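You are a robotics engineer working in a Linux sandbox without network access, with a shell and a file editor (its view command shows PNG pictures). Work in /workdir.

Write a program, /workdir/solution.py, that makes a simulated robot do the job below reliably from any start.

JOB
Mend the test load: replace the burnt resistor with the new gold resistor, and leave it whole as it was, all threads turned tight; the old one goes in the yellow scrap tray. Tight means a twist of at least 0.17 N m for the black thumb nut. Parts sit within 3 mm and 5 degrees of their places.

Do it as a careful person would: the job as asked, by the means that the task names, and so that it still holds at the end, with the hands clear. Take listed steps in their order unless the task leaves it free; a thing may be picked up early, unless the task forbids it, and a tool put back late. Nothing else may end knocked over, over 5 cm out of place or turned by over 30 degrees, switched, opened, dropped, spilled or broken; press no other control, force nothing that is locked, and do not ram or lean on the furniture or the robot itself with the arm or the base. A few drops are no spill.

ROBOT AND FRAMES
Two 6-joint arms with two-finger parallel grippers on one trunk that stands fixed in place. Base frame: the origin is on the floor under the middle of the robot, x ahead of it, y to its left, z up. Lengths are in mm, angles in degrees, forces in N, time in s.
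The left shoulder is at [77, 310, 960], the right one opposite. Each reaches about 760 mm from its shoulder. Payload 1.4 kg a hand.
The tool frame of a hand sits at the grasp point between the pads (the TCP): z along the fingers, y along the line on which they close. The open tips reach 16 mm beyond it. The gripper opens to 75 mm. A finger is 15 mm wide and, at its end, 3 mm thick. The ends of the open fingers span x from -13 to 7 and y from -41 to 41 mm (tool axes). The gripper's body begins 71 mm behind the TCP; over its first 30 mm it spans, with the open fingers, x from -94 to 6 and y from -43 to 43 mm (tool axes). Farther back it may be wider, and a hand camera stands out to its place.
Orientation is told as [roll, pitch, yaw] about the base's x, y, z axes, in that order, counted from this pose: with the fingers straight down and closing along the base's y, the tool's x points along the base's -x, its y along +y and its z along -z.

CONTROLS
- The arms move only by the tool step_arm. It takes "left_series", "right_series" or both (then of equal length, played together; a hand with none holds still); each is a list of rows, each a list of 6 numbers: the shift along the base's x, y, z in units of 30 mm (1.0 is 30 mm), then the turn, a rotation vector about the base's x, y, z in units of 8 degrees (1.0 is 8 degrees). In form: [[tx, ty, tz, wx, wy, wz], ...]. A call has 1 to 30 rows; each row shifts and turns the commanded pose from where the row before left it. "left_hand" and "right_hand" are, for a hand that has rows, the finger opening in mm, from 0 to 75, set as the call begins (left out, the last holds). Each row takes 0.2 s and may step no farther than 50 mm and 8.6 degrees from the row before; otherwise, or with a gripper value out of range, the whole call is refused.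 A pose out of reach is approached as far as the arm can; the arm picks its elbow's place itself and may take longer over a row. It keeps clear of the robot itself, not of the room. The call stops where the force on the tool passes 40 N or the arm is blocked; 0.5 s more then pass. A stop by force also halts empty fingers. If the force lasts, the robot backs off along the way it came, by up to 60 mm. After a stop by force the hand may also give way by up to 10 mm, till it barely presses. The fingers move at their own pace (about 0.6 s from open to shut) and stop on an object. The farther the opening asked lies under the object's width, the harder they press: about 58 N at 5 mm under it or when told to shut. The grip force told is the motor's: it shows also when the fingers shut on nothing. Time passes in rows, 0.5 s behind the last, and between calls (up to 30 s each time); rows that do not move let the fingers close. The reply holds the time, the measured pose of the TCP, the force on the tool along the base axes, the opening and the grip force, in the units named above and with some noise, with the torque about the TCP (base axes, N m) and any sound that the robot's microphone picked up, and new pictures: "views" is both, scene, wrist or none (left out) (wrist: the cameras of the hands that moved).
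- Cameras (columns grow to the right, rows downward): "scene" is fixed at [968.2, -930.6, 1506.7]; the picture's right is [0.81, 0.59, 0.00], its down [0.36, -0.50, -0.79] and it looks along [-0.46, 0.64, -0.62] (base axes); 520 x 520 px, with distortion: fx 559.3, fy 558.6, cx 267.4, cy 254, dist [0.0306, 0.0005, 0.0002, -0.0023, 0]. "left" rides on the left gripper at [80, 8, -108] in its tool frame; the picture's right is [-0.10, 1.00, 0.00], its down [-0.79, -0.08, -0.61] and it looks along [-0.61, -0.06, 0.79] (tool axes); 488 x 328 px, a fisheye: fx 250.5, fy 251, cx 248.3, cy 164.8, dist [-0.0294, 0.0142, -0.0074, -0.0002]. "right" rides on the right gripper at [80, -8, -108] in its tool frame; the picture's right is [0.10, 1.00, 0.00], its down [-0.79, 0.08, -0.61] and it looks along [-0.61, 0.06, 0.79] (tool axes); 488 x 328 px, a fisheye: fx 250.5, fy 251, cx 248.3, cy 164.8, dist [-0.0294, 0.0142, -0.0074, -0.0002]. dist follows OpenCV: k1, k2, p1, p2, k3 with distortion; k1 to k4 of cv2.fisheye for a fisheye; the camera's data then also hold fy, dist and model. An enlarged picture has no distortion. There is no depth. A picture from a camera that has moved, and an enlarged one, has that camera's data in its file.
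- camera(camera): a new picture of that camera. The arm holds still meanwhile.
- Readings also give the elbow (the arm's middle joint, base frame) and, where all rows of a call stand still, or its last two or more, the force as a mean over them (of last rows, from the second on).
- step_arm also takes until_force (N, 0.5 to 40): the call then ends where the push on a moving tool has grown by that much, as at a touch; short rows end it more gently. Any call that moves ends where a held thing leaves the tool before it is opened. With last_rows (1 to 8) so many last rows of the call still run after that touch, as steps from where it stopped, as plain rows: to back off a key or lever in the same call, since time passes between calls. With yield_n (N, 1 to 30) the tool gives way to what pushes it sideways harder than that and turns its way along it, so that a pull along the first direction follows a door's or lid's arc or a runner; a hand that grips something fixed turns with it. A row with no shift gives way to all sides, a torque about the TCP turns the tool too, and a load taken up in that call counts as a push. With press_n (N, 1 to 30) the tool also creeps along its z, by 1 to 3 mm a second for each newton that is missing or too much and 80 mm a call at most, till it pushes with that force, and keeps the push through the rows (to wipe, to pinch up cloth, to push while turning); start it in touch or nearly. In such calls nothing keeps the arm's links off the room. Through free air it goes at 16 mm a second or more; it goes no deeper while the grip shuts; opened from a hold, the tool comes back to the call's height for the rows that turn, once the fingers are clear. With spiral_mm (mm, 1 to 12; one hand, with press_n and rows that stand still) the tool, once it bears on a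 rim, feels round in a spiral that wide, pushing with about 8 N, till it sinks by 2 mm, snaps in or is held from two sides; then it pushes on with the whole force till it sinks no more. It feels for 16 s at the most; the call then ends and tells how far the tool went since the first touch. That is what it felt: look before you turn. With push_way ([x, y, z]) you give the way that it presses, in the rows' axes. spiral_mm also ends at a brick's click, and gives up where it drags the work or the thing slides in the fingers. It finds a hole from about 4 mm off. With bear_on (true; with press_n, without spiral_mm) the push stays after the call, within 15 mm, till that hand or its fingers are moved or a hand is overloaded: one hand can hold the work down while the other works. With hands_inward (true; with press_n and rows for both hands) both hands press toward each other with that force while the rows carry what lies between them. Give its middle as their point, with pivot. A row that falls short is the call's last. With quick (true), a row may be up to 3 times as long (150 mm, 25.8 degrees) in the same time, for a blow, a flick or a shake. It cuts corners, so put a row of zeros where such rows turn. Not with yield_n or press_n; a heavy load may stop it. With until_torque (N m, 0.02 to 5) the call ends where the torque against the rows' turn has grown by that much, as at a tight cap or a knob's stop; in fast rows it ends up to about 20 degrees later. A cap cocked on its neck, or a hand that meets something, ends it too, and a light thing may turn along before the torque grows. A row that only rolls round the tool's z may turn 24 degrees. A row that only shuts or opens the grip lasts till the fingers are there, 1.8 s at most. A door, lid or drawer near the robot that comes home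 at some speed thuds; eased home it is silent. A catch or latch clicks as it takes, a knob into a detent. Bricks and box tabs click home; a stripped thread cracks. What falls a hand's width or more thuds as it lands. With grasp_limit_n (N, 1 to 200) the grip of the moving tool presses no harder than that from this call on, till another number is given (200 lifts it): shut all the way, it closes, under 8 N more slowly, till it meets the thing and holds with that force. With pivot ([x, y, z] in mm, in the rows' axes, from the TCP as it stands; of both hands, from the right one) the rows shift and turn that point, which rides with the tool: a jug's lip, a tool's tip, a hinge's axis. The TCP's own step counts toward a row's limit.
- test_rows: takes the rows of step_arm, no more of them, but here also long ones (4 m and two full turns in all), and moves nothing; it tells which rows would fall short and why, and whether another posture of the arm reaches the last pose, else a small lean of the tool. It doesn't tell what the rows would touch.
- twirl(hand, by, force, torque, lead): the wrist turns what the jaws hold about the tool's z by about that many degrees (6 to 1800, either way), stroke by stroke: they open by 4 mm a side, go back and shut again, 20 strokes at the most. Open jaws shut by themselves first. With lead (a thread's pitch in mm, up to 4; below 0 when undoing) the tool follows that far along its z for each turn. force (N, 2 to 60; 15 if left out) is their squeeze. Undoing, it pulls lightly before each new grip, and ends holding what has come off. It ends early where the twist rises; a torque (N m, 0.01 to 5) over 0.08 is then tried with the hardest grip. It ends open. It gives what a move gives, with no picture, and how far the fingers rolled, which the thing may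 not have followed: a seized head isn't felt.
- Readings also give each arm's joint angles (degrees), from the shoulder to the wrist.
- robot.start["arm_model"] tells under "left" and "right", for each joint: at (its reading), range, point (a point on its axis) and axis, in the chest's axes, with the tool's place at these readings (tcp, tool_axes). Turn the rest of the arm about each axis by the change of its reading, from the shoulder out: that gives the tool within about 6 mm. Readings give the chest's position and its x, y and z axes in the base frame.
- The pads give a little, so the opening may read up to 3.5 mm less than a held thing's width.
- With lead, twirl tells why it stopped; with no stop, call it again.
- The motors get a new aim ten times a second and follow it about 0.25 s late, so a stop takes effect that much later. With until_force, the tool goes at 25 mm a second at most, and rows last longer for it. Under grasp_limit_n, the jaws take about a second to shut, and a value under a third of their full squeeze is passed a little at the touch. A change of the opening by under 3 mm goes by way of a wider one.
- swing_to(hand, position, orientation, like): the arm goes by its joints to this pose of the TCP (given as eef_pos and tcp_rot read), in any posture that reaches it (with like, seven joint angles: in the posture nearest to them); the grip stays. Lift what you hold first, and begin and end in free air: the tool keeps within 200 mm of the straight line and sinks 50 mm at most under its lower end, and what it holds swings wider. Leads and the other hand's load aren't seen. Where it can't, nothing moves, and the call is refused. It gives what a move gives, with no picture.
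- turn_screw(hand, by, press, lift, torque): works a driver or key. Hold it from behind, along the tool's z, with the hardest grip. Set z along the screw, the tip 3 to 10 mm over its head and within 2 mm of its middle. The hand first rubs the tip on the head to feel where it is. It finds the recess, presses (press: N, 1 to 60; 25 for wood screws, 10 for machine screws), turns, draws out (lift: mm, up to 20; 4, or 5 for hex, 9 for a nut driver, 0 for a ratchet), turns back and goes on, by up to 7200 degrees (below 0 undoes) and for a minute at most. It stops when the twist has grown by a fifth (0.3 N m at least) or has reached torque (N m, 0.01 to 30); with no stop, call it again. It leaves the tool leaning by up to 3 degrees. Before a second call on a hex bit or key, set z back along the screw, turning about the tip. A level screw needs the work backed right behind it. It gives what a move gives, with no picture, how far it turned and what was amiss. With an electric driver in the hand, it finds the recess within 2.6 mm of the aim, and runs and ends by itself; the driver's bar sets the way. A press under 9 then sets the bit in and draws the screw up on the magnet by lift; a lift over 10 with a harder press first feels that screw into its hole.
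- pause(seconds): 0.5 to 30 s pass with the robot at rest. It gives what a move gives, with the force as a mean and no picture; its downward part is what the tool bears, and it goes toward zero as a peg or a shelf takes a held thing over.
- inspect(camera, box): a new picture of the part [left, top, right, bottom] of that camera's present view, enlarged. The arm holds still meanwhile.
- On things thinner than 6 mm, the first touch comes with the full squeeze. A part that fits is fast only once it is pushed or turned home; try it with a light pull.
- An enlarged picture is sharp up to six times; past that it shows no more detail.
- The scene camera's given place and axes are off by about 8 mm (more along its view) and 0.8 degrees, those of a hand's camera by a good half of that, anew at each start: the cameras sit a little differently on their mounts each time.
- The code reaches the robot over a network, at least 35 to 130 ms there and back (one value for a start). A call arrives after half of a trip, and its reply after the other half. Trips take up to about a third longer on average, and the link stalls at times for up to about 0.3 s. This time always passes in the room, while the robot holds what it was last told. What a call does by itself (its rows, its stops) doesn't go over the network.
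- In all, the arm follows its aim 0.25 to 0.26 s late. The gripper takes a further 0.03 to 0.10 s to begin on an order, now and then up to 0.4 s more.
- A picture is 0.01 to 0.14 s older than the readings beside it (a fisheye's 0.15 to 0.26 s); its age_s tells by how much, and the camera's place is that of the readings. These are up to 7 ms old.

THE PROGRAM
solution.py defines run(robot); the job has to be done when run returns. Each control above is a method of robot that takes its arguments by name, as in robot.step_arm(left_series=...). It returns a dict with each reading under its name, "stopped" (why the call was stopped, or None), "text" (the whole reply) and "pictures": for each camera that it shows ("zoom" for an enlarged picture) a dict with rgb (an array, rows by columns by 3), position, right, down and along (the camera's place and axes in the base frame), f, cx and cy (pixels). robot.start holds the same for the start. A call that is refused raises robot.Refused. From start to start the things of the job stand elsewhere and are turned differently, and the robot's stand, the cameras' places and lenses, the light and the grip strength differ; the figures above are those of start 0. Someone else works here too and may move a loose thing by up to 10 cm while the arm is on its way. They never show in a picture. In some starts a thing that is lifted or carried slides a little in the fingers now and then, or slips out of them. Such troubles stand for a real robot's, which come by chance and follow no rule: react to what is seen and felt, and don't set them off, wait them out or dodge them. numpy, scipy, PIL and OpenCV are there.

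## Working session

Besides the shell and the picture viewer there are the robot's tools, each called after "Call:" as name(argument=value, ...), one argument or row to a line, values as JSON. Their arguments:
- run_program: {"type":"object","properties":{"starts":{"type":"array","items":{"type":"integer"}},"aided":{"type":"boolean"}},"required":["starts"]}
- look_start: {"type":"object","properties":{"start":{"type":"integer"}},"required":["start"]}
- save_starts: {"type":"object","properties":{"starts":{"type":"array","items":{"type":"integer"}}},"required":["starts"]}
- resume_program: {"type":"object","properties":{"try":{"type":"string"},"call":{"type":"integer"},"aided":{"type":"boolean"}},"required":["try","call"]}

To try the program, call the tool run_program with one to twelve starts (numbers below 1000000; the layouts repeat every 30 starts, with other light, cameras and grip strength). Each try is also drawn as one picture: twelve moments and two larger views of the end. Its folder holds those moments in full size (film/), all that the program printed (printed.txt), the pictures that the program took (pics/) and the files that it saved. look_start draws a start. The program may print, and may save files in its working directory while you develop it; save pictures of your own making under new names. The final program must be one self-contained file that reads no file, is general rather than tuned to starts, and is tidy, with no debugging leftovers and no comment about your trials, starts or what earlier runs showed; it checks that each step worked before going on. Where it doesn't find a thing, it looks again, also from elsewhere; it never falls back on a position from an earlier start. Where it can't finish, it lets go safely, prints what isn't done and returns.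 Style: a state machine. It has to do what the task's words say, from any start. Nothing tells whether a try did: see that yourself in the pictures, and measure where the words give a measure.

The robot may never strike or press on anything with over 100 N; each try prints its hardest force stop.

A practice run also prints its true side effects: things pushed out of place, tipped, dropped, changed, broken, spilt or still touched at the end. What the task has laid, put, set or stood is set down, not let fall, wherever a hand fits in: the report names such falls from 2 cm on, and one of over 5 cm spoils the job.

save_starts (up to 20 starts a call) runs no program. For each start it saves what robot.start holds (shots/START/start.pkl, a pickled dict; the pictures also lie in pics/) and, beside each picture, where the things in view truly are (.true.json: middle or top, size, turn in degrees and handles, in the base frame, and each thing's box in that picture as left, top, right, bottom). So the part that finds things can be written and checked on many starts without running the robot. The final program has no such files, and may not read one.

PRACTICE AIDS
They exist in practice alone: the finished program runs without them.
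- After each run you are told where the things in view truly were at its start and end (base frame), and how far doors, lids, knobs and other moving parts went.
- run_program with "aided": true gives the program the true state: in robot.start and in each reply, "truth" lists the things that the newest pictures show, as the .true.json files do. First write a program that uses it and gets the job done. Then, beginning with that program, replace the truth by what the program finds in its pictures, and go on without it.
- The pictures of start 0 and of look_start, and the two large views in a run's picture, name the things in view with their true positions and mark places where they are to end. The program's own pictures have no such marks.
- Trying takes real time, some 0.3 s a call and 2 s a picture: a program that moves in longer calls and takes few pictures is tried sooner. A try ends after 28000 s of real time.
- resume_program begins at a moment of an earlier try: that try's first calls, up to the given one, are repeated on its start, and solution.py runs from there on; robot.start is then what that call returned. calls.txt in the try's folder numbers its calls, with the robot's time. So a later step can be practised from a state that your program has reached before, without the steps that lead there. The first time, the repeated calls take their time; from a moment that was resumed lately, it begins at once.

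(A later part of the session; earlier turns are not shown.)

```bash
cd /workdir; cat src/g_bench.py
```

```text
# ------------------------------------------------------------------ the things on the bench

def is_red(r, g, b):
    return (r > 1.7 * g) & (r > 1.7 * b) & (r > 50)


def is_gold(r, g, b):
    return (r > 1.7 * b) & (g > 1.45 * b) & (g > .55 * r) & (r > 50)


def is_teal(r, g, b):
    return (g > 1.3 * r) & (b > 1.3 * r)


def is_dark(r, g, b):
    """Black or sooty brown."""
    return (r < 105) & ((g < 48) | (b < .82 * r) & (b > .42 * r) & (g > .6 * r))


def patches(mask):
    """The rows and columns of each connected patch of a mask, the largest first."""
    count, labels = cv2.connectedComponents(mask.astype(np.uint8))
    return [np.argwhere(labels == 1 + index) for index in np.argsort(-np.bincount(labels.ravel())[1:])[:30]]


def outline_of(points, shape):
    """Middle and size of the least rectangle round level points, and the heading that lays a shape along it."""
    middle, size, angle = cv2.minAreaRect(points[:, :2].astype(np.float32))
    extent = np.ptp(shape.corners, axis=0)
    return np.array(middle), np.sort(size), wrap(angle + 90 * ((size[0] > size[1]) != (extent[0] > extent[1])), 180)


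def misfit(shape, a, b):
    """How far, at most, a shape's corners lie apart in two poses: sideways and in height."""
    shifts = apply(a, shape.corners) - apply(b, shape.corners)
    return np.hypot(*shifts[:, :2].T).max(), np.abs(shifts[:, 2]).max()


def faces(view, place):
    """Whether the top of a thing in this pose faces the camera."""
    return unit(view.eye - place[:3, 3]) @ place[:3, 2] > .3


def print_on(view, place):
    """The print on a resistor's top: by what share each spot is lighter than those before and behind it."""
    grid = np.stack(np.meshgrid(np.arange(-22, 22.1, .5), np.arange(-5, 5.1, .5), [20.5]), -1)[:, :, 0]
    shade = cv2.GaussianBlur(np.abs(view.colours(apply(place, grid))[..., :2].sum(2)) + 1, (0, 0), 1.6)
    return shade / cv2.GaussianBlur(shade, (61, 1), 10) - 1 + 1e-6


def relief_on(view, place):
    """How much the shade varies from the hole to the rim of a nut's top. That is plain; the underside has a boss."""
    rings = np.array([np.c_[circle(0, 0, radius, 48), np.full(48, 15)] for radius in np.arange(5.2, 10.3, .25)])
    shade = cv2.GaussianBlur(view.colours(apply(place, rings))[..., :3].sum(2) + 15, (0, 0), 1)
    return np.median(np.ptp(shade, axis=0) / shade.mean(0))


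# yaw and roll: how the fingers lie to the part; tips: their height over its underside;
# shift: how far from its middle they take it; skew: by how much it turns as they shut on it
Grip = namedtuple("Grip", "yaw width opening tips cost shift skew roll", defaults=[0, 0, 0, 0])
# hold: the part's pose in the tool frame; place: in the work frame; retreat: the shift that takes the fingers off it
Way = namedtuple("Way", "cost grip hold place retreat", defaults=[None, None])
Goal = namedtuple("Goal", "cost pose")


class Part:
    """A loose thing.

    supports: what a fit of it must have where it is expected, and where it is sought. aside: about where it is to be set down for a while.
    entry: how far it rises from its seat before it is free.
    """

    def __init__(self, name, shape, colour, supports, grips=(), aside=None, entry=0.0, seat=None):
        self.name, self.shape, self.colour, self.grips = name, shape, colour, grips
        self.support, self.sure = supports
        self.aside, self.entry, self.seat, self.seated = aside, entry, seat, seat is not None
        self.size = np.sort(np.ptp(shape.corners, axis=0)[:2])
        self.small = self.size[1] < 100
        self.middle = shape.solids[-1].corners.mean(0)
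        self.outline = BLOCK if shape is RESISTOR else shape
        self.place, self.hold, self.lost = seat, None, seat is None
        self.looks, self.tried_holds, self.tried_places = [], [], []
        self.rise = 0.0    # of a nut: how far up its thread the strokes have taken it

    @property
    def slack(self):
        """A hold that has been taken is never quite the one planned, and so has some slack."""
        return 0 if self.hold is None else 4

    def turned(self, place, roll, yaw=0.0):
        """A pose after a roll about the part's x axis and a turn about its own upright."""
        return place @ about(self.middle, [roll, 0, 0]) @ flat(0, 0, 0, yaw)

    def alike(self, place):
        """The poses in which the part has the same outline as in this one."""
        rolls = (0, 180) if self.shape is NUT else (0, 90, -90, 180) if self.small else (0,)
        return [self.turned(place, roll, yaw) for roll, yaw in product(rolls, (0, 180))]

    def neighbours(self, place):
        """Other poses that a part may have if its colour suggests this one."""
        if self.shape is NUT:
            return [pose(apply(place, self.middle), rot([0, 0, yaw]) @ rot([roll, 0, 0])) @ pose(-self.middle)
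                    for roll, yaw in product((35, 90), range(0, 360, 45))]
        if self.small:
            return [self.turned(place, roll) for roll in range(0, 91, 18)]
        rolled = [self.levelled(place), *(place @ about(self.middle, [0, roll, 0]) for roll in (0, -18, 18))]
        return [each @ pose([0, shift, 0]) for each, shift in product(rolled, (0, -13, 13, -26, 26))]

    def tipping(self, place):
        """The rotation vector that lays the part, from this pose, on its nearest face."""
        axes = np.vstack([place[:3, :3].T, -place[:3, :3].T]) if self.small else [place[:3, 2]]
        if self.shape is NUT:
            axes = [axes[2], axes[5], unit(UP - place[2, 2] * place[:3, 2] + 1e-9 * place[:3, 0])]
        up = max(axes, key=lambda axis: axis[2])
        return np.cross(up, UP) * np.degrees(1 / np.sinc(np.arccos(min(up[2], 1)) / np.pi))

    def levelled(self, place):
        return about(apply(place, self.middle), self.tipping(place)) @ place

    def bottom(self, place):
        return apply(place, self.shape.corners)[:, 2].min()

    def grip_frame(self, place, grip):
        """The frame of a grip: the fingers close along its y axis, and its z is upright or along an edge that nearly is."""
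        frame = place @ pose(self.middle, rot([grip.roll, 0, 0])) @ flat(0, 0, 0, grip.yaw) @ pose([grip.shift, 0, 0])
        swivel = np.degrees(np.arctan2(frame[2, 0], frame[2, 2]))
        swivel -= wrap(swivel, 90) * (abs(wrap(swivel, 90)) < 20)
        return frame @ pose(rotation=rot([0, swivel, 0]) @ rot([0, 0, grip.skew]))

    def samples(self, low, high):
        """Points, relative to the part's middle, whose gaps to it lie in a range; of a large part, level with its plate."""
        shape = self.shape if self.small or self.shape is SINK else Shape(self.shape.solids[:1])
        border = high * np.array([1, 1, self.small])
        points = np.random.default_rng(0).uniform(shape.corners.min(0) - border, shape.corners.max(0) + border, (4000, 3))
        gaps = shape.gaps(points)
        return points[(gaps > low) & (gaps < high)][:150] - self.middle

    def likely_poses(self, votes, corner, step):
        """The few poses that have the most votes of a grid within the part and the fewest round it, with their scores."""
        random, count = np.random.default_rng(0), 400
        body, shell = self.samples(-20, 0), self.samples(1.5, 5 if self.small else 12)

        def gathered(points, middles, turns):
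            cells = (middles[:, None] + points @ turns.as_matrix().transpose(0, 2, 1) - corner) / step
            return map_coordinates(votes, cells.transpose(2, 0, 1), order=1, mode="nearest").mean(1)

        def score(*poses):
            return gathered(body, *poses) - gathered(shell, *poses) / 2

        chances = np.exp(10 * uniform_filter(votes, 4)).ravel()
        cells = np.unravel_index(random.choice(votes.size, count, p=chances / chances.sum()), votes.shape)
        middles, slant = corner + step * np.transpose(cells), 180 if self.small else 15
        turns = Rotation.from_euler("xyz", random.normal(0, [slant, slant, 180], (count, 3)), degrees=True)
        scores = score(middles, turns)
        for spread in np.geomspace(1, .04, 70):
            trial = (middles + random.normal(0, spread * self.size[0] / 4, (count, 3)),
                     Rotation.from_rotvec(random.normal(0, spread * 20 / self.size[1], (count, 3))) * turns)
            gains = score(*trial) - scores
            better = gains > 0
            middles[better], turns[better], scores = trial[0][better], trial[1][better], scores + better * gains
        found = []
        for index in np.argsort(-scores)[:count // 2]:
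            place = pose(middles[index], turns[index].as_matrix()) @ pose(-self.middle)
            inside = apply(place, body + self.middle)
            if all(self.shape.gaps(apply(inverse(other), inside)).max() > self.size[1] / 12 + 2 for _, other in found):
                found.append((scores[index], place))
            if len(found) == 4:
                break
        return found


MAP_STEP = 2.0
MAP = np.stack(np.meshgrid(np.arange(-200, 201, MAP_STEP), np.arange(-360, 601, MAP_STEP), indexing="ij"), -1)
OFF_BOARD = (np.abs(MAP - [-10, 0]) - [85, 235]).max(2)
LOOKOUTS = ((-30, 150), (-30, -100), (-90, 20), (0, 300), (70, 60), (50, -200), (-90, 250), (-90, -200), (0, 440))
VIEWPOINTS = ((-50, 12), (0, 30), (50, 12))    # the hand's turn and lean when it examines a spot
RIGHT_BOUND = -215    # the hand looks from no farther right, as a tall card stands beside the board
CLUE_LEVEL, TABLE_GREY = 28.0, 72
LEANS = (22, 15, 29, 8, 36, 40, 43, 46, 0, -12, -24, -34)
TIPS = [(roll, 0) for roll in (0, -16, 16, -28, 28, -36, 36)] + [(0, -28), (0, 28)]


class Bench:
    """Knows where the things are, looks for them and plans the hand's way among them."""

    def __init__(self, arm):
        self.arm, self.case, self.balance = arm, case_shape(()), np.ones(3)
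        self.sound, self.label = [flat(0, y, SOCKET_FLOOR) for y in SOCKET_YS], 0.0
        round_about = [Grip(90, 24, 44, 3.5), Grip(90, 24, 33, 6, 20), Grip(0, 15, 28, 6, 20, roll=90)]
        round_about += [Grip(0, 15, 36, 6, 50, 0, skew, 90) for skew in (-25, 25)]
        by_handle = [Grip(yaw, 56, 72, 7.5) for yaw in (0, 180)] + [Grip(yaw, 13, 32, 7.5, 20) for yaw in (-90, 90)]
        by_fins = [Grip(yaw, 36, 54, 3.5) for yaw in (-90, 90)]
        by_fins += [Grip(yaw, 36, 48, 8, 20, shift) for yaw, shift in product((-90, 90), (0, -30, 30))]
        by_sides = [Grip(0, 18, 32, 10.5)]
        by_sides += [Grip(0, 18, 28, *cramped, shift) for cramped, shift in product(((9, 15), (13, 30)), (0, -16, 16))]
        by_sides += [Grip(0, 18, 42, 10.5, 2 * abs(skew), 0, skew) for skew in (-30, -20, 20, 30)]
        by_body = [grip._replace(yaw=yaw, roll=roll) for grip, yaw, roll in product(by_sides, (0, 180), (0, 90))]
        by_body += [Grip(yaw, 56, *size) for yaw, size in product((-90, 90), ((72, 4), (72, 9), (65, 8, 15), (65, 12, 35)))]
        self.nuts = [Part(f"{name} thumb nut", NUT, is_dark, (.4, .5), round_about, (0, 100), STUD_TOP - NUT_SEAT,
                          flat(0, side * STUD_Y, NUT_SEAT)) for name, side in (("left", 1), ("right", -1))]
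        self.cover = Part("cover", COVER, is_red, (.6, .75), by_handle, (0, 415), STUD_TOP - COVER_SEAT, flat(0, 0, COVER_SEAT))
        self.sink = Part("heat sink", SINK, is_dark, (.25, .4), by_fins, (0, 280), STUD_TOP - SINK_SEAT, flat(0, 0, SINK_SEAT))
        self.burnt = Part("burnt resistor", BURNT, is_dark, (.3, .4), by_body, (-20, 190), SOCKET_RIM - SOCKET_FLOOR)
        self.spare = Part("new resistor", RESISTOR, is_gold, (.4, .45), by_body, (-20, 190), SOCKET_RIM - SOCKET_FLOOR)
        self.tray = Part("scrap tray", TRAY_OUTLINE, is_gold, (.5, .55))
        self.parts = [*self.nuts, self.cover, self.sink, self.burnt, self.spare, self.tray]

    def where(self, part):
        return part.place if part.hold is None else self.arm.tool @ part.hold

    def others(self, part=None):
        """The shapes and poses of the case and of all known things but this one."""
        return [(self.case, np.eye(4))] + [(TRAY if other is self.tray else other.shape, self.where(other))
                                           for other in self.parts if other is not part and other.place is not None]

    def gaps(self, points, part):
        """How far points are from the table, the robot's stand and all things but one part."""
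        things = [(STAND, flat(*self.arm.foot[:2], 0, heading(self.arm.calibration.origin))),
                  (BOARD, np.eye(4)), (BRACKETS, np.eye(4)), *self.others(part)]
        return np.min([points[:, 2], *(shape.gaps(apply(inverse(place), points)) for shape, place in things)], 0)

    # ---- seeing

    def fit_case(self, search):
        """A view of the cover, or of the case while that is open, its fit, and its pose in the work frame."""
        if self.cover.seated:
            shape, place, others = COVER, self.cover.seat, self.others(self.cover)
        elif self.cover.hold is None and (self.cover.lost or is_in_case(self.cover.place[:3, 3], 45)):
            raise Setback("the cover may hide the case")
        else:
            shape, place, others = self.case, np.eye(4), self.others()[1:]
        for reach in (search, search + 12):
            view = self.arm.look_at(apply(place, shape.corners), reach + 4)
            fit = view.fit(shape, place, [6, 6, 6, 2, 2, 2], others, reach, reach / 4, 1.5 + reach / 8)
            if fit.support > .6 and fit.count > 70:
                return view, fit, place
        raise Setback("the case does not show where it should be")

    def sight_case(self, search=4.0):
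        """Corrects the calibration by a look at the case. Returns the view."""
        view, fit, place = self.fit_case(search)
        self.arm.calibration.learn(view, fit, place)
        return view

    def height_over_case(self):
        """The height of the fingers in the case's own frame, even if that is off the board."""
        view, fit, place = self.fit_case(6)
        return apply(place @ inverse(fit.pose) @ view.tool, GRIP_POINT)[2]

    def sight_stud(self, nut):
        """Sets a nut's seat by its stud, which has play in the cover's hole."""
        view = self.sight_case(8)
        fit = view.fit(STUD, nut.seat, [2, 2, .05, .05, .05, .05], [(nut.shape, self.where(nut))], 2.5)
        if fit.support > .4:
            nut.seat = flat(*fit.pose[:2, 3], NUT_SEAT)

    def agreed(self, part, shape, views, guess, search, prior):
        """The pose on which a shape's fits to some pictures agree, and each of those pictures with its own fit.

        One picture tells little of depth and slant. prior: how far guess may be off, in its three shifts and three turns.
        """
        centred, (depth, slant) = guess @ pose(part.middle), (8, 7) if shape in (NUT, BURNT, BLOCK) else (3, 3)
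        fits = [view.fit(shape, guess, [search, search, 8, 12, 12, 12], self.others(part), search,
                         0 if shape is NUT else search, 2.5) for view in views]
        changes = np.array([difference(centred, fit.pose @ pose(part.middle)) for fit in fits])
< truncated lines 266-411 >
... and then by its edges."""
        corner, step = np.r_[spot - reach, -6], 3 if part.small else 4
        grid = np.stack(np.meshgrid(*map(np.arange, corner, np.r_[spot + reach, 100], [step] * 3), indexing="ij"), -1)
        guesses = [place for score, place in part.likely_poses(self.votes(part, views, grid), corner, step) if score > .45]
        if not guesses:
            return False
        guesses.append(part.levelled(guesses[0]))
        if part.seat is not None and length((guesses[0] - part.seat)[:3, 3]) < 30:
            guesses.append(part.seat)
        results, centre = [], guesses[0]
        for _ in range(3):
            results += [self.agreed(part, part.outline, views, guess, 4 if part.small else 8, [10, 10, 10, 20, 20, 20])
                        for guess in guesses]
            fit, looks = max(results, key=lambda result: result[0].support * self.convinces(part, result[0]) + result[0].support)
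            if fit.support > part.sure + .15:
                break
            guesses, centre = part.neighbours(centre), fit.pose
        if fit.support < part.sure or not self.convinces(part, fit):
            return False
        self.take(part, views[-1], fit.pose, looks)
        middle = apply(part.place, part.middle)
        over = part.bottom(part.place) - BOARD_TOP * (BOARD.gaps(np.array([[*middle[:2], 4]]))[0] < 0)
        if part.small and length(part.tipping(part.place)) < .1 and abs(over) < 6.5 and not is_in_case(middle):
            part.place = raised(part.place, -over)
        return True

    def find(self, part, first=LOOKOUTS[0]):
        """Looks for a part afresh: where it last was or else at a first spot, and then all over the bench."""
        first, tried = np.array(first if part.place is None else part.place[:2, 3]), []
        part.lost, part.seated = True, False
        for lookout in [first, *sorted(LOOKOUTS, key=lambda spot: length(spot - first))]:
            self.look_down_on(lookout)
            spots = sorted(self.clues(part, self.overview()), key=lambda spot: length(spot - first))[:3]
            for spot in spots + [first] * (lookout is first and part.place is not None):
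                if all(length(spot - other) > 25 for other in tried):
                    tried.append(spot)
                    if view := self.examine(part, spot):
                        return self.judge_seat(part, view)
        raise Setback(f"the {part.name} is not to be found")

    def locate(self, part):
        """Makes sure where a part lies, and whether it is in its seat."""
        if not part.lost:
            self.look_down_on(part.place[:2, 3], part.place[2, 3] + 90)
            with suppress(Setback):
                if is_in_case(part.place[:3, 3]):
                    view = self.sight_case(8)
                    if part is self.burnt and part.seated and self.is_sooty(view, part.seat):
                        return
            with suppress(Setback):
                return self.judge_seat(part, self.see(part, 8))
        self.find(part)

    def is_sooty(self, view, place):
        """Whether the top of a resistor at this place is much darker than those of the sound ones."""
        top = np.stack(np.meshgrid(np.linspace(-24, 24, 13), np.linspace(-6, 6, 5), [20]), -1)[:, :, 0]
        shades = [np.median(view.colours(apply(flat(0, y, SOCKET_FLOOR), top))[..., 1]) for y in SOCKET_YS]
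        return np.median(view.colours(apply(place, top))[..., 1]) < .45 * max(shades)

    def judge_seat(self, part, view):
        """Notes whether a part just seen is in its seat; for a nut, whether it is on its stud and how high."""
        if part.seat is None:
            return
        middle = part.shape.corners.mean(0)
        ray, target = apply(part.place, middle) - view.eye, apply(part.seat, middle)
        if part.shape is NUT:
            offset = view.eye + ray * ((target - view.eye)[:2] @ ray[:2]) / (ray[:2] @ ray[:2]) - target
            part.seated = length(offset[:2]) < 3.5 and -3.5 < offset[2] < THREAD_LENGTH + 4.5
            place = raised(part.seat, offset[2])
        else:
            depth = np.clip(length(target - view.eye) - length(ray), -8, 2.5)
            sideways, upward = min(misfit(part.shape, pose(depth * unit(ray)) @ part.place, part.seat @ flat(0, 0, 0, turn))
                                   for turn in (0, 180))
            part.seated, place = max(sideways / 2.5, upward / 2) < (1 if part.small else 2), part.seat
        if part.seated:
            part.place = place

    def read_sockets(self):
        """Tells the burnt resistor from the sound ones by the ends that show beside the heat sink."""
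        view = self.sight_case(8)
        end = np.stack(np.meshgrid(np.linspace(-26, -21, 4), np.linspace(-5, 5, 5), [SINK_SEAT]), -1)[:, :, 0]
        golds = [np.mean(view.colours(end + [0, y, 0]) @ GOLD) for y in SOCKET_YS]
        sound = [y for y, gold in zip(SOCKET_YS, golds) if gold > .5 * max(golds)]
        if len(sound) != len(SOCKET_YS) - 1:
            raise Setback("the burnt resistor is not to be told from the others")
        self.case, self.sound = case_shape(sound), [flat(0, y, SOCKET_FLOOR) for y in sound]
        self.burnt.seat = self.burnt.place = self.spare.seat = flat(0, SOCKET_YS[np.argmin(golds)], SOCKET_FLOOR)
        self.burnt.seated, self.burnt.lost = True, False

    def read_label(self):
        """Notes how the labels of the sound resistors read."""
        view = self.sight_case(8)
        self.label = unit(sum(print_on(view, place) for place in self.sound))

    # ---- planning

    def free_ground(self, view, part):
        """For the board's top and for the table, where a part may reach: bare ground, and a little over the board's edge."""
        back = inverse(part.place)
        own = part.shape.hides(apply(back, view.eye), apply(back, map_at(4.0).reshape(-1, 3)), 10).reshape(OFF_BOARD.shape)
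        own &= part.hold is None
        colours, seen = self.ground(view, BOARD_TOP)
        teal = cv2.morphologyEx(is_teal(*colours).astype(np.uint8), cv2.MORPH_CLOSE, np.ones((5, 5))) > 0
        board = seen & np.where(OFF_BOARD < -6, teal | own, OFF_BOARD < 14)
        colours, seen = self.ground(view, 0.0)
        shades = np.log(np.stack([cv2.GaussianBlur(colour, (0, 0), 1) for colour in np.maximum(colours, 0)]) + 20)
        plain = (np.max([np.hypot(*np.gradient(shade)) for shade in shades], 0) < .07) & (np.ptp(shades, axis=0) < .25)
        table = seen & (plain | own) & (OFF_BOARD > 0) & (np.abs(MAP[..., 0] + 10) < 105) & (MAP[..., 1] > 0)
        return {BOARD_TOP: cv2.erode(board.astype(np.uint8), np.ones((5, 5))) > 0,
                0.0: cv2.erode(table.astype(np.uint8), np.ones((13, 13))) > 0}

    def attitudes(self, part, yaw):
        """The ways, each with its cost, in which a part may be set down with this heading.

        A small part is to come nearer to the way it goes in. It may be let go on an edge, so that it tips over onto
        a face. If that is a side, its top best faces away from the case, where the hand can roll it on.
        """
        if not part.small:
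            return [Goal(0, flat(0, 0, 0, yaw))]
        goals = []
        for face, (roll, pitch) in product((0, 90, -90, 180), TIPS):
            tip = abs(roll + pitch)
            if tip <= (32 if part.shape is not NUT else 16 if abs(face) == 90 else 36):
                place = part.turned(pose(rotation=rot([0, 0, yaw]) @ rot([0, pitch, 0])), face + roll)
                turned = abs(wrap(yaw - 180 * (face == 90))) * (part is self.spare or abs(face) == 90)
                goals.append(Goal(abs(face) + tip ** 2 / 50 + (turned / 10 + 20 * (turned > 60)) / (3 if tip else 1),
                                  pose(-np.r_[apply(place, part.middle)[:2], part.bottom(place)]) @ place))
        return goals

    def parking(self, part):
        """Free places where a part can be set down."""
        self.look_down_on((-45, min(part.aside[1] - 75, 240)), 190, square=True)
        free, goals = self.free_ground(self.overview(), part), []
        open_ground = (np.abs(MAP) > BRACKETS.corners.max(0)[:2]).any(2).astype(np.uint8)
        for other in self.parts:
            if other is not part and other.place is not None and not other.seated:
                cv2.fillConvexPoly(open_ground, footprint(apply(other.place, other.shape.corners)[:, :2] - MAP[0, 0]), 0)
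        to_be_turned = part is self.spare or tilt(part.place) > 45
        room = cv2.distanceTransform(open_ground, cv2.DIST_L2, 5) * MAP_STEP - 22 * to_be_turned
        for yaw, (level, bare) in product(range(0, 360, 20 if part.small else 90), free.items()):
            outline = footprint(apply(flat(0, 0, 0, yaw), part.shape.corners)[:, :2] + 55 * MAP_STEP)
            gaps = cv2.erode(room * bare, cv2.fillConvexPoly(np.zeros((111, 111), np.uint8), outline, 1), borderValue=0)
            fits = (gaps > 8) & ((OFF_BOARD < -18) | (level == 0))
            spots, attitudes = MAP[fits], self.attitudes(part, yaw)
            costs = np.hypot(*(spots - part.aside).T) / 10 + np.maximum(25 - gaps[fits], 0) / 2
            for _ in range(5):
                if len(spots):
                    spot = spots[np.argmin(costs)]
                    goals += [Goal(costs.min() + cost, pose([*spot, level]) @ place) for cost, place in attitudes]
                    apart = np.hypot(*(spots - spot).T) > 32
                    spots, costs = spots[apart], costs[apart]
        return goals

    def tray_places(self):
        """Where the burnt resistor can be laid in the tray: flat, or tipped so that the arm reaches farther."""
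        tray, goals = self.tray.place, []
        axis = rot([0, 0, self.arm.bearing(tray[:3, 3]) - heading(tray)])[:, 1]
        for x, y, yaw, tip in product((0, -18, 18), (0, -18, 18), range(0, 360, 15), (0, 10, 20)):
            place = pose([x, y, 0], rot(-tip * axis)) @ flat(0, 0, 0, yaw)
            corners = apply(place, BURNT.corners)
            if (np.abs(corners[:, :2]) < [50, 35]).all():
                goals.append(Goal(np.hypot(x, y) / 5 + tip, tray @ raised(place, TRAY_FLOOR - corners[:, 2].min())))
        return goals

    def is_in_tray(self, place):
        return (np.abs(apply(inverse(self.tray.place) @ place, self.burnt.middle) - [0, 0, 14]) < [50, 35, 14]).all()

    def clearance(self, tool, width, part=None, carried=None, lift=0.0):
        """The least gap between the hand, with what it carries, and all things but one part; the fingers count as lifted."""
        points = np.vstack([apply(raised(tool, lift), finger_probes(round(width))), apply(tool, WRIST.probes())])
        if carried is not None:
            points = np.vstack([points, apply(tool @ carried.hold, carried.shape.probes())])
        return self.gaps(points[points[:, 2] < max(100, points[:, 2].min() + 1)], part).min()

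    def strain(self, tool, slack=0.0):
        """How awkward a pose is for the hand, or several are; infinite if the wrist is not to bend so far."""
        yaw, lean, roll = hand_angles(tool)
        turn = np.abs(wrap(yaw - self.arm.bearing(tool[..., :3, 3])))
        possible = (lean > min(LEANS) - 2 - slack) & (lean < max(LEANS) + 2 + slack) & (np.abs(roll) < 30) & (turn < 135)
        return np.where(possible, (turn / 40) ** 2 + np.abs(lean - LEANS[0]) / 4 + 15 * (lean < 0) + np.abs(roll) / 3, np.inf)

    def allows(self, tool, grip, part, gap=2.5):
        """Whether the hand can come down to a pose with its fingers open, and keep a gap from other things."""
        slack = part.slack
        return (self.strain(tool, slack) < np.inf
                and all(self.arm.margin(raised(tool, height)) > -slack - height / 15 for height in (0, 45))
                and self.clearance(tool, grip.opening, part, lift=gap + .5 + slack) > gap)

    def ways_to_hold(self, part, leans=LEANS):
        """The holds that the hand can take on a part where it lies."""
        ways, places = [], [part.place]
        if part.shape is NUT:
            level = np.degrees(np.arctan2(-part.place[2, 0], part.place[2, 1]))
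            places = [part.turned(part.place, 0, level + spin) for spin in range(0, 360, 30)]
        for place, grip in product(places, part.grips):
            frame = part.grip_frame(place, grip)
            heights = apply(inverse(frame) @ place, part.shape.corners)[:, 2]
            tips = max(grip.tips - part.middle[2], heights.min() + 3.5)
            for tool in (frame @ hand_above(tips, 0, lean) for lean in leans):
                if self.allows(tool, grip, part, .5):
                    hold = inverse(tool) @ place
                    cramp = sum(cost for gap, cost in ((2.5, 50), (7, 6)) if not self.allows(tool, grip, part, gap))
                    failures = sum(length(difference(tool, tried)) < 9 for tried in part.tried_holds)
                    ways.append(Way(grip.cost + self.strain(tool) + cramp + 15 * failures, grip, hold, place,
                                    (heights.max() - tips + 6) * frame[:3, 2]))
        return ways

    def choose(self, part, ways, goals):
        """The easiest way to hold and the goal pose that go together; None for both if there are none.

        A goal that has been tried to no avail is not soon taken again.
        """
        if ways and goals:
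            extra, poses = map(np.array, zip(*goals))
            extra = extra + [30 * any(length(difference(place, tried)) < 50 for tried in part.tried_places) for place in poses]
            costs = np.array([way.cost + extra + self.strain(poses @ inverse(way.hold), part.slack) for way in ways])
            for way, goal in zip(*np.unravel_index(np.argsort(costs, None)[:6000], costs.shape)):
                if self.allows(poses[goal] @ inverse(ways[way].hold), ways[way].grip, part):
                    return ways[way], poses[goal]
        return None, None

    def travel(self, target, opening=None):
        """Moves to a pose, as low over the things in between as is safe."""
        arm = self.arm
        carried = next((part for part in self.parts if part.hold is not None), None)
        heights = [apply(tool, GRIP_POINT)[2] for tool in (arm.tool, target)]
        for level in np.arange(min(heights), 130, 12).tolist() + [130]:
            corners = [arm.above(tool, level - height) for tool, height in zip((arm.tool, target), heights)]
            if all(self.clearance(tool, max(arm.width, opening or 0), carried, carried) > 12
                   for tool in arm.path(*corners, 15, 15)):
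                break
        arm.go(*corners, target, opening=opening)


def is_in_case(point, border=0.0):
    return (np.abs(point[:2]) - border < [50, 92]).all()


def map_at(level):
    return np.dstack([MAP, np.full(MAP.shape[:2], level)])


def footprint(points):
    """The outline of points, in cells of the map."""
    return cv2.convexHull(np.round(points[:, ::-1] / MAP_STEP).astype(np.int32))


@cache
def finger_probes(width):
    return Shape(finger_solids(width)).probes(4)
```

```bash
cd /workdir; cat src/h_swing.py; cat dev/dbg.py; cat dev/mk.sh; cat dev/ev.sh; cat dev/sl.sh
```

```text
# ------------------------------------------------------------------ turning a nut

LEAST_SWING = 40


class Swing:
    """The hand's arc round a stud, from its low to its high yaw. A rise is the nut's height over its seat.

    The camera tells at both ends and in the middle where the stud lies for the arm in that posture.
    """

    def __init__(self, bench, nut, leans=(22, 29, 36)):
        self.bench, self.arm, self.nut, self.sightings = bench, bench.arm, nut, {}
        self.grip = nut.grips[0]
        ranges = {lean: self.range(hand_above(self.grip.tips, 0, lean)) for lean in leans}
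        self.lean = max(leans, key=lambda lean: np.ptp(ranges[lean]) - 3 * lean)
        self.hand, (self.low, self.high) = hand_above(self.grip.tips, 0, self.lean), ranges[self.lean]
        self.span = self.high - self.low
        self.advance = max(self.span, LEAST_SWING) / 360 * THREAD_PITCH

    def strokes(self, height):
        """How many whole strokes go into so much of the thread."""
        return int(height / self.advance)

    def range(self, hand):
        centre, ends = self.nut.seat[:3, 3], []
        for way in (-10, 10):
            yaw = self.arm.bearing(centre)
            for _ in range(10):
                yaw += way * self.bench.allows(flat(*centre, yaw + way) @ hand, self.grip, self.nut)
            ends.append(yaw)
        spare = max(ends[1] - ends[0] - 180, 0) / 2
        return ends[0] + spare, ends[1] - spare

    def poses(self, yaws, rises):
        centres = [(self.arm.calibration.tool(joints) @ seen)[:3, 3] for joints, seen in self.sightings.values()]
        terms = np.polyfit(list(self.sightings), centres, 2) if len(centres) == 3 else [self.nut.seat[:3, 3]]
        return [flat(*(np.polyval(terms, yaw) + rise * UP), yaw) @ self.hand for yaw, rise in zip(yaws, rises)]

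    def at(self, yaw, rise):
        return self.poses([yaw], [rise])[0]

    def sight(self, yaw):
        view = self.bench.sight_case(6)
        self.sightings[yaw] = view.joints, inverse(view.tool) @ self.nut.seat

    def measure(self, start, end, rise, opening=None):
        """Runs through the arc without touching the nut, and comes back to its start."""
        self.bench.travel(self.at(start, rise + 25), opening)
        self.bench.sight_case(8)
        for yaw in (start, (start + end) / 2, end):
            self.arm.go(self.at(yaw, rise))
            self.sight(yaw)
        self.arm.go(self.at(start, rise))

    def arc(self, start, end, rises, step):
        count = int(np.ceil(abs(end - start) / step)) + 1
        return self.poses(np.linspace(start, end, count)[1:], np.linspace(*rises, count)[1:])

    def stroke(self, start, end, force):
        """Grips the nut and turns it, following the thread."""
        nut, before = self.nut, self.nut.rise
        nut.rise = float(np.clip(before + np.sign(end - start) * self.advance, 0, THREAD_LENGTH))
        nut.place = raised(nut.seat, nut.rise)
        self.arm.play(self.arc(start, end, (before, nut.rise), 22), 0, wait=5, quick=True, grasp_limit_n=force)
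        if abs(self.arm.width - self.grip.width) > 4:
            raise Setback("the fingers lost the nut")

    def back(self, start, end, look):
        """Lets go of the nut and swings back to the start; there it may take a fresh look."""
        self.arm.play(self.arc(end, start, [self.nut.rise] * 2, 22), self.grip.opening - 4, wait=2, quick=True)
        if look:
            self.sight(start)
            self.arm.play([self.at(start, self.nut.rise)])

    def rise_seen(self):
        self.bench.sight_case()
        self.bench.judge_seat(self.nut, self.bench.see(self.nut))
        if not self.nut.seated:
            raise Setback("the nut is not on its stud")
        return float(np.clip(self.nut.place[2, 3] - NUT_SEAT, 0, THREAD_LENGTH))

    def twist(self):
        """The twist that the hand puts on the nut, clockwise."""
        turn = self.arm.calibration.origin[:3, :3]
        lever = (self.arm.tool[:3, 3] - self.nut.seat[:3, 3]) / 1000
        return (turn @ self.arm.moment + np.cross(lever, turn @ self.arm.force))[2]




# ---- dev-only logging
import pickle as _pk, time as _tm, os as _os, sys as _sys, glob as _glob, json as _json
DBG={'views':[],'calls':[],'fits':[]}
_G=globals(); CAP=1500
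class _Spy:
    def __init__(s,r): s._r=r; s.n=0
    def __getattr__(s,k):
        a=getattr(s._r,k)
        if not callable(a) or k=='Refused': return a
        def f(**kw):
            if DBG.get('clock',0)>CAP or _os.path.exists('/workdir/tmp/ABORT') or _os.path.exists('ABORT'): raise RuntimeError('aborted')
            r=a(**kw); s.n+=1
            if 'truth' in r: DBG['truth']=r['truth']
            DBG['n']=s.n; DBG['clock']=r.get('clock',DBG.get('clock'))
            DBG['calls'].append((k,kw,{a:b for a,b in r.items() if a not in('pictures','text')}))
            if r.get('stopped'): say('STOP',r['stopped'][:250])
            if r.get('heard'): say('SOUND',r['heard'],'|',[l for l in r['text'].split('\n') if 'heard' in l or 'sound' in l])
            return r
        return f
_log=open('log.txt','w')
def say(*a):
    np.set_printoptions(precision=2,suppress=True,linewidth=200)
    _print(f"[{DBG.get('n',0)} {DBG.get('clock',0)}]",*[round(float(x),2) if isinstance(x,(float,np.floating)) else x for x in a],file=_log,flush=True)
_print=print
def print(*a): _print(*a); say('PRINT',*a)
_view=Arm.view
def _v(self,picture):
    v=_view(self,picture); v.n=DBG.get('n',0)
    DBG['views'].append(dict(n=v.n,joints=v.joints,width=self.width,camera=v.camera,tool=v.tool,truth=DBG.get('truth')))
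    return v
Arm.view=_v
def _name(shape):
    if len(shape.solids)>8: return 'case%d'%len(shape.solids)
    return next((n for n,s in _G.items() if s is shape and n.isupper()),'tips')
_fit=View.fit
def _f(self,shape,guess,spread,others=(),*a,**k):
    r=_fit(self,shape,guess,spread,others,*a,**k); name=_name(shape)
    DBG['fits'].append((getattr(self,'n',0),name,guess,r.pose,r.support,r.count,self.camera.copy(),spread,[(_name(s),p) for s,p in others],a,k))
    say('  fit',name,r.pose[:3,3],rotvec(r.pose),'d',difference(guess,r.pose)[:3],'sup',r.support,r.count)
    return r
View.fit=_f
_drive=Arm.drive
def _p(self,plan,opening=None,**k):
    _drive(self,plan,opening,**k); f=_sys._getframe(1); who=[]
    while f and len(who)<2:
        if f.f_code.co_name!='play': who.append(f.f_code.co_name)
        f=f.f_back
    say('  ','.'.join(who[::-1]),'at',self.point.round(1),hand_angles(self.tool).round(),'err',difference(self.calibration.tool(self.aim),self.tool).round(1),'F',self.force,'M',self.moment,'w',self.width,self.squeeze)
Arm.drive=_p
def nuts_true(): return [(t['centre'],t.get('yaw'),t.get('tilt')) for t in DBG.get('truth') or [] if 'nut' in t['name']]
_tw=Swing.twist
def _t(self):
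    r=_tw(self); say('   twist %.3f'%r,nuts_true()); return r
Swing.twist=_t
def _consts(): return {n:o for n,o in _G.items() if isinstance(o,(type,Shape)) and not n.startswith('_') or n.startswith('is_')}
class _P(_pk.Pickler):
    def persistent_id(s,o):
        if isinstance(o,_Spy): return 'robot'
        if isinstance(o,np.ndarray) and o.ndim==3 and o.shape[2]==4 and o.dtype==np.float32: return 'image'
        return s.ids.get(id(o))
class _U(_pk.Unpickler):
    def persistent_load(s,k): return s.robot if k=='robot' else np.zeros((328,488,4),np.float32) if k=='image' else _G[k]
STATES=[n for n,f in vars(Job).items() if callable(f) and n not in('__init__','run','align','check_hold','hover','comes_free','takes_off','poised') and f.__code__.co_argcount==1]
def _wrap(n):
    f=getattr(Job,n)
    def g(self):
        say('STATE',n,'|',self.agenda[0].words,'tries',self.tries)
        _os.makedirs('ckpt',exist_ok=True)
        with open('ckpt/%04d_%s.pkl'%(DBG.get('n',0),n),'wb') as o:
            p=_P(o); p.ids={id(v):k for k,v in _consts().items()}; p.dump(self)
        if n=='finish': _pk.dump(DBG,open('dbg.pkl','wb')); say('TRUTH',[(t['name'][:9],t['centre'],t.get('yaw'),t.get('tilt')) for t in DBG.get('truth') or [] if 'centre' in t and any(w in t['name'] for w in('nut','resistor','sink','cover','case','kit board','tray'))])
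        if _os.path.exists('/workdir/tmp/ABORT') or _os.path.exists('ABORT'): raise RuntimeError('aborted')
        return f(self)
    g.__name__=n; setattr(Job,n,g)
def true_of(part):
    key={'lef':'nut','rig':'nut','cov':'cover','hea':'sink','bur':'burnt','new':'gold','scr':'yellow'}[part.name[:3]]
    T=DBG.get('truth') or []; c=[t['centre'] for t in T if t['name']=='test load case'] or [DBG.get('case',[0,0,0])]; DBG['case']=c[0]
    return [(np.subtract(t['centre'],[c[0][0],c[0][1],800]).tolist(),t['yaw'],t['tilt']) for t in T if key in t['name'] and 'centre' in t and not(t['centre'][2]==826 and key=='gold' and abs(abs(t['centre'][1]-c[0][1])-42)<3)]
def told(part): return None if part.place is None else (apply(part.place,part.middle).round(1),round(heading(part.place)),round(tilt(part.place)))
_mo=Bench.make_out
def _m(self,part,views,spot,reach):
    _os.makedirs('outs',exist_ok=True); true=true_of(part)
    with open('outs/%04d.pkl'%DBG['n'],'wb') as o:
        p=_P(o); p.ids={id(v):k for k,v in _consts().items()}; p.dump((self,part,views,spot,reach,true))
    r=_mo(self,part,views,spot,reach); say('OUT',part.name,spot,r and told(part),'TRUE',true); return r
Bench.make_out=_m
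_see=Bench.see
def _s(self,part,*a):
    try: r=_see(self,part,*a)
    except Setback: say('SEE fails',part.name,told(part),'held' if part.hold is not None else '','TRUE',true_of(part)); raise
    say('SEE',part.name,told(part),'held' if part.hold is not None else '','TRUE',true_of(part)); return r
Bench.see=_s
_cv=Bench.convinces
def _c(self,part,fit): r=_cv(self,part,fit); say('  convinces',part.name,bool(r),fit.support,fit.count); return r
Bench.convinces=_c
_cl=Bench.clues
def _k(self,part,view): r=_cl(self,part,view); say('CLUES',part.name,np.round(r).tolist(),self.balance); return r
Bench.clues=_k
_ap=Job.approach
def _a(self): w=self.way; say('WAY',w.cost,tuple(w.grip),hand_angles(w.place@inverse(w.hold)).round()); return _ap(self)
Job.approach=_a
START=int(_os.getcwd().split('start')[-1].split('_')[0]) if 'start' in _os.getcwd() else -1
if _os.path.exists('/workdir/dev/extra.py'): exec(open('/workdir/dev/extra.py').read())
for _n in STATES: _wrap(_n)
def run(robot):
    spy=_Spy(robot)
    try:
        if robot.start.get('clock',0)>0:
            path=open('/workdir/dev/resume.txt').read().strip(); u=_U(open(path,'rb')); u.robot=spy; job=u.load()
            n,state=_os.path.basename(path)[:-4].split('_',1); spy.n=DBG['n']=int(n)
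            first=[getattr(job,state)]; begin=job.begin
            job.begin=lambda: (delattr(job,'begin'),first[0])[1]
            job.run()
        else: Job(spy).run()
    except Exception:
        import traceback; t=traceback.format_exc(); say(t); print('CRASH',t[-300:])
    finally: _pk.dump(DBG,open('dbg.pkl','wb'))
#!/bin/sh
cd /workdir; cat src/[a-z]_*.py dev/dbg.py > solution.py; python -c "import ast;ast.parse(open('solution.py').read())"
#!/bin/sh
# dev/ev.sh RUN from to [cols]: events
awk -F'[][ ]' -v a=$2 -v b=$3 '$2>=a && $2<=b' /workdir/runs/$1/log.txt | grep -E "\] +(OUT|SEE|CLUES|WAY|convinces|PRINT|DROP|STOP|SOUND)" | sed 's/  */ /g; s/array//g; s/np.float64//g; s/\.0\b//g' | cut -c1-${4:-170}
#!/bin/sh
awk -F'[][ ]' -v a=$2 -v b=$3 '$2>=a && $2<=b' /workdir/runs/$1/log.txt | grep -v "^\[[0-9 .]*\] TRUTH" | sed 's/  */ /g' | cut -c1-${4:-170}
```

```bash
cd /workdir; awk '$1>=590' runs/022_start129/calls.txt | awk '{printf "%s:%s:%s ", $1,$2,substr($4,1,3)}'; echo; ls runs/022_start129/pics | grep png | tail -50 | tr '\n' ' '; ls runs/022_start129/film
```

```text
590:933.7:ste 591:933.8:ins 592:938.6:ste 593:938.7:ins 594:940.3:ste 595:940.3:ins 596:941.5:ste 597:941.5:ins 598:944.1:ste 599:944.2:ins 600:946.8:ste 601:946.8:ins 602:950.9:ste 603:951.0:ins 604:951.2:ins 605:953.0:ste 606:954.8:ste 607:956.6:ste 608:956.6:ins 609:956.8:ins 610:958.7:ste 611:960.4:ste 612:962.2:ste 613:962.2:ins 614:962.4:ins 615:964.2:ste 616:964.3:ins 617:964.4:ins 618:964.6:ins 619:965.7:ste 620:966.6:ste 621:967.6:ste 622:968.5:ste 623:969.5:ste 624:970.5:ste 625:971.4:ste 626:974.6:ste 627:975.5:ste 628:977.3:ste 629:977.4:ins 630:978.4:ste 631:979.4:ste 632:979.5:ins 633:980.8:ste 634:981.7:ste 635:982.9:ste 636:984.5:ste 637:987.6:ste 638:987.7:ins 639:988.0:ins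 640:990.3:ste 641:990.3:ins 642:991.8:ste 643:993.6:ste 644:993.6:ins 645:995.5:ste 646:996.4:ste 647:997.4:ste 648:998.4:ste 649:1000.7:ste 650:1001.7:ste 651:1002.6:ste 652:1003.6:ste 653:1004.8:ste 654:1004.8:ins 655:1007.7:ste 656:1007.8:ins 657:1009.7:ste 658:1010.6:ste 659:1011.6:ste 660:1012.6:ste 661:1013.6:ste 662:1014.5:ste 663:1015.5:ste 664:1015.5:ins 665:1017.9:ste 666:1017.9:ins 667:1019.9:ste 668:1020.8:ste 669:1021.8:ste 670:1022.9:ste 671:1024.1:ste 672:1027.3:ste 673:1027.3:cam 674:1030.6:ste 675:1030.6:ins 676:1030.9:ins 677:1031.3:ins 678:1034.0:ste 679:1034.1:ins 680:1034.4:ins 681:1037.2:ste 682:1037.2:ins 683:1037.5:ins 684:1041.6:ste 685:1041.6:ins 686:1042.7:ste 687:1042.8:ins 688:1045.4:ste 689:1045.4:ins 690:1047.9:ste 691:1048.0:ins 692:1052.1:ste 693:1053.2:ste 694:1057.3:ste 695:1059.5:ste 696:1059.5:ins 697:1060.4:ste 698:1064.0:ste 699:1066.2:ste 700:1069.9:ste 701:1072.1:ste 702:1075.8:ste 703:1078.0:ste 704:1081.8:ste 705:1083.9:ste 706:1084.0:ins 707:1084.9:ste 708:1088.7:ste 709:1091.0:ste 710:1094.8:ste 711:1097.2:ste 712:1101.0:ste 713:1103.2:ste 714:1106.8:ste 715:1108.9:ste 716:1109.0:ins 717:1109.9:ste 718:1113.7:ste 719:1115.6:ste 720:1119.4:ste 721:1121.5:ste 722:1125.1:ste 723:1127.3:ste 724:1131.0:ste 725:1133.2:ste 726:1133.2:ins 727:1134.3:ste 728:1138.0:ste 729:1140.3:ste 730:1144.0:ste 731:1146.2:ste 732:1149.8:ste 733:1151.9:ste 734:1155.7:ste 735:1157.9:ste 736:1157.9:ins 737:1158.8:ste 738:1162.7:ste 739:1164.8:ste 740:1168.6:ste 741:1170.8:ste 742:1174.5:ste 743:1176.7:ste 744:1176.7:ins 745:1176.9:ins 746:1178.0:ste 747:1180.0:ste 748:1180.7:ste 749:1181.5:ste 750:1182.5:ste 751:1183.4:ste 752:1184.4:ste 753:1185.3:ste 754:1186.3:ste 755:1187.3:ste 756:1188.2:ste 757:1190.5:ste 758:1190.5:ins 759:1191.5:ste 760:1192.5:ste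 761:1194.4:ste 762:1195.2:ste 763:1196.0:ste 764:1197.0:ste 765:1198.0:ste 766:1198.9:ste 767:1199.8:ste 768:1200.5:ste 769:1201.3:ste 770:1202.3:ste 771:1203.4:ste 772:1205.2:ste 773:1207.3:ste 
616_zoom.png 627_zoom.png 628_zoom.png 630_zoom.png 634_zoom.png 644_zoom.png 646_zoom.png 648_zoom.png 650_zoom.png 652_zoom.png 654_zoom.png 656_zoom.png 657_zoom.png 661_zoom.png 662_zoom.png 666_zoom.png 667_zoom.png 669_zoom.png 670_zoom.png 671_zoom.png 683_zoom.png 686_zoom.png 692_zoom.png 693_zoom.png 695_zoom.png 698_zoom.png 708_zoom.png 710_zoom.png 718_zoom.png 720_zoom.png 728_left.png 730_zoom.png 731_zoom.png 732_zoom.png 734_zoom.png 735_zoom.png 737_zoom.png 738_zoom.png 740_zoom.png 742_zoom.png 744_zoom.png 746_zoom.png 751_zoom.png 762_zoom.png 772_zoom.png 782_zoom.png 793_zoom.png 801_zoom.png 802_zoom.png 815_zoom.png 00_0s.png
01_39s.png
02_87s.png
03_147s.png
04_210s.png
05_299s.png
06_415s.png
07_570s.png
08_748s.png
09_922s.png
10_1078s.png
11_1207s.png
```

```bash
cd /workdir; cp solution.py old/solution_run022.py; echo "CAP=2600" > dev/extra.py; sh dev/mk.sh; wc -l solution.py
```

```text
2136 solution.py
```

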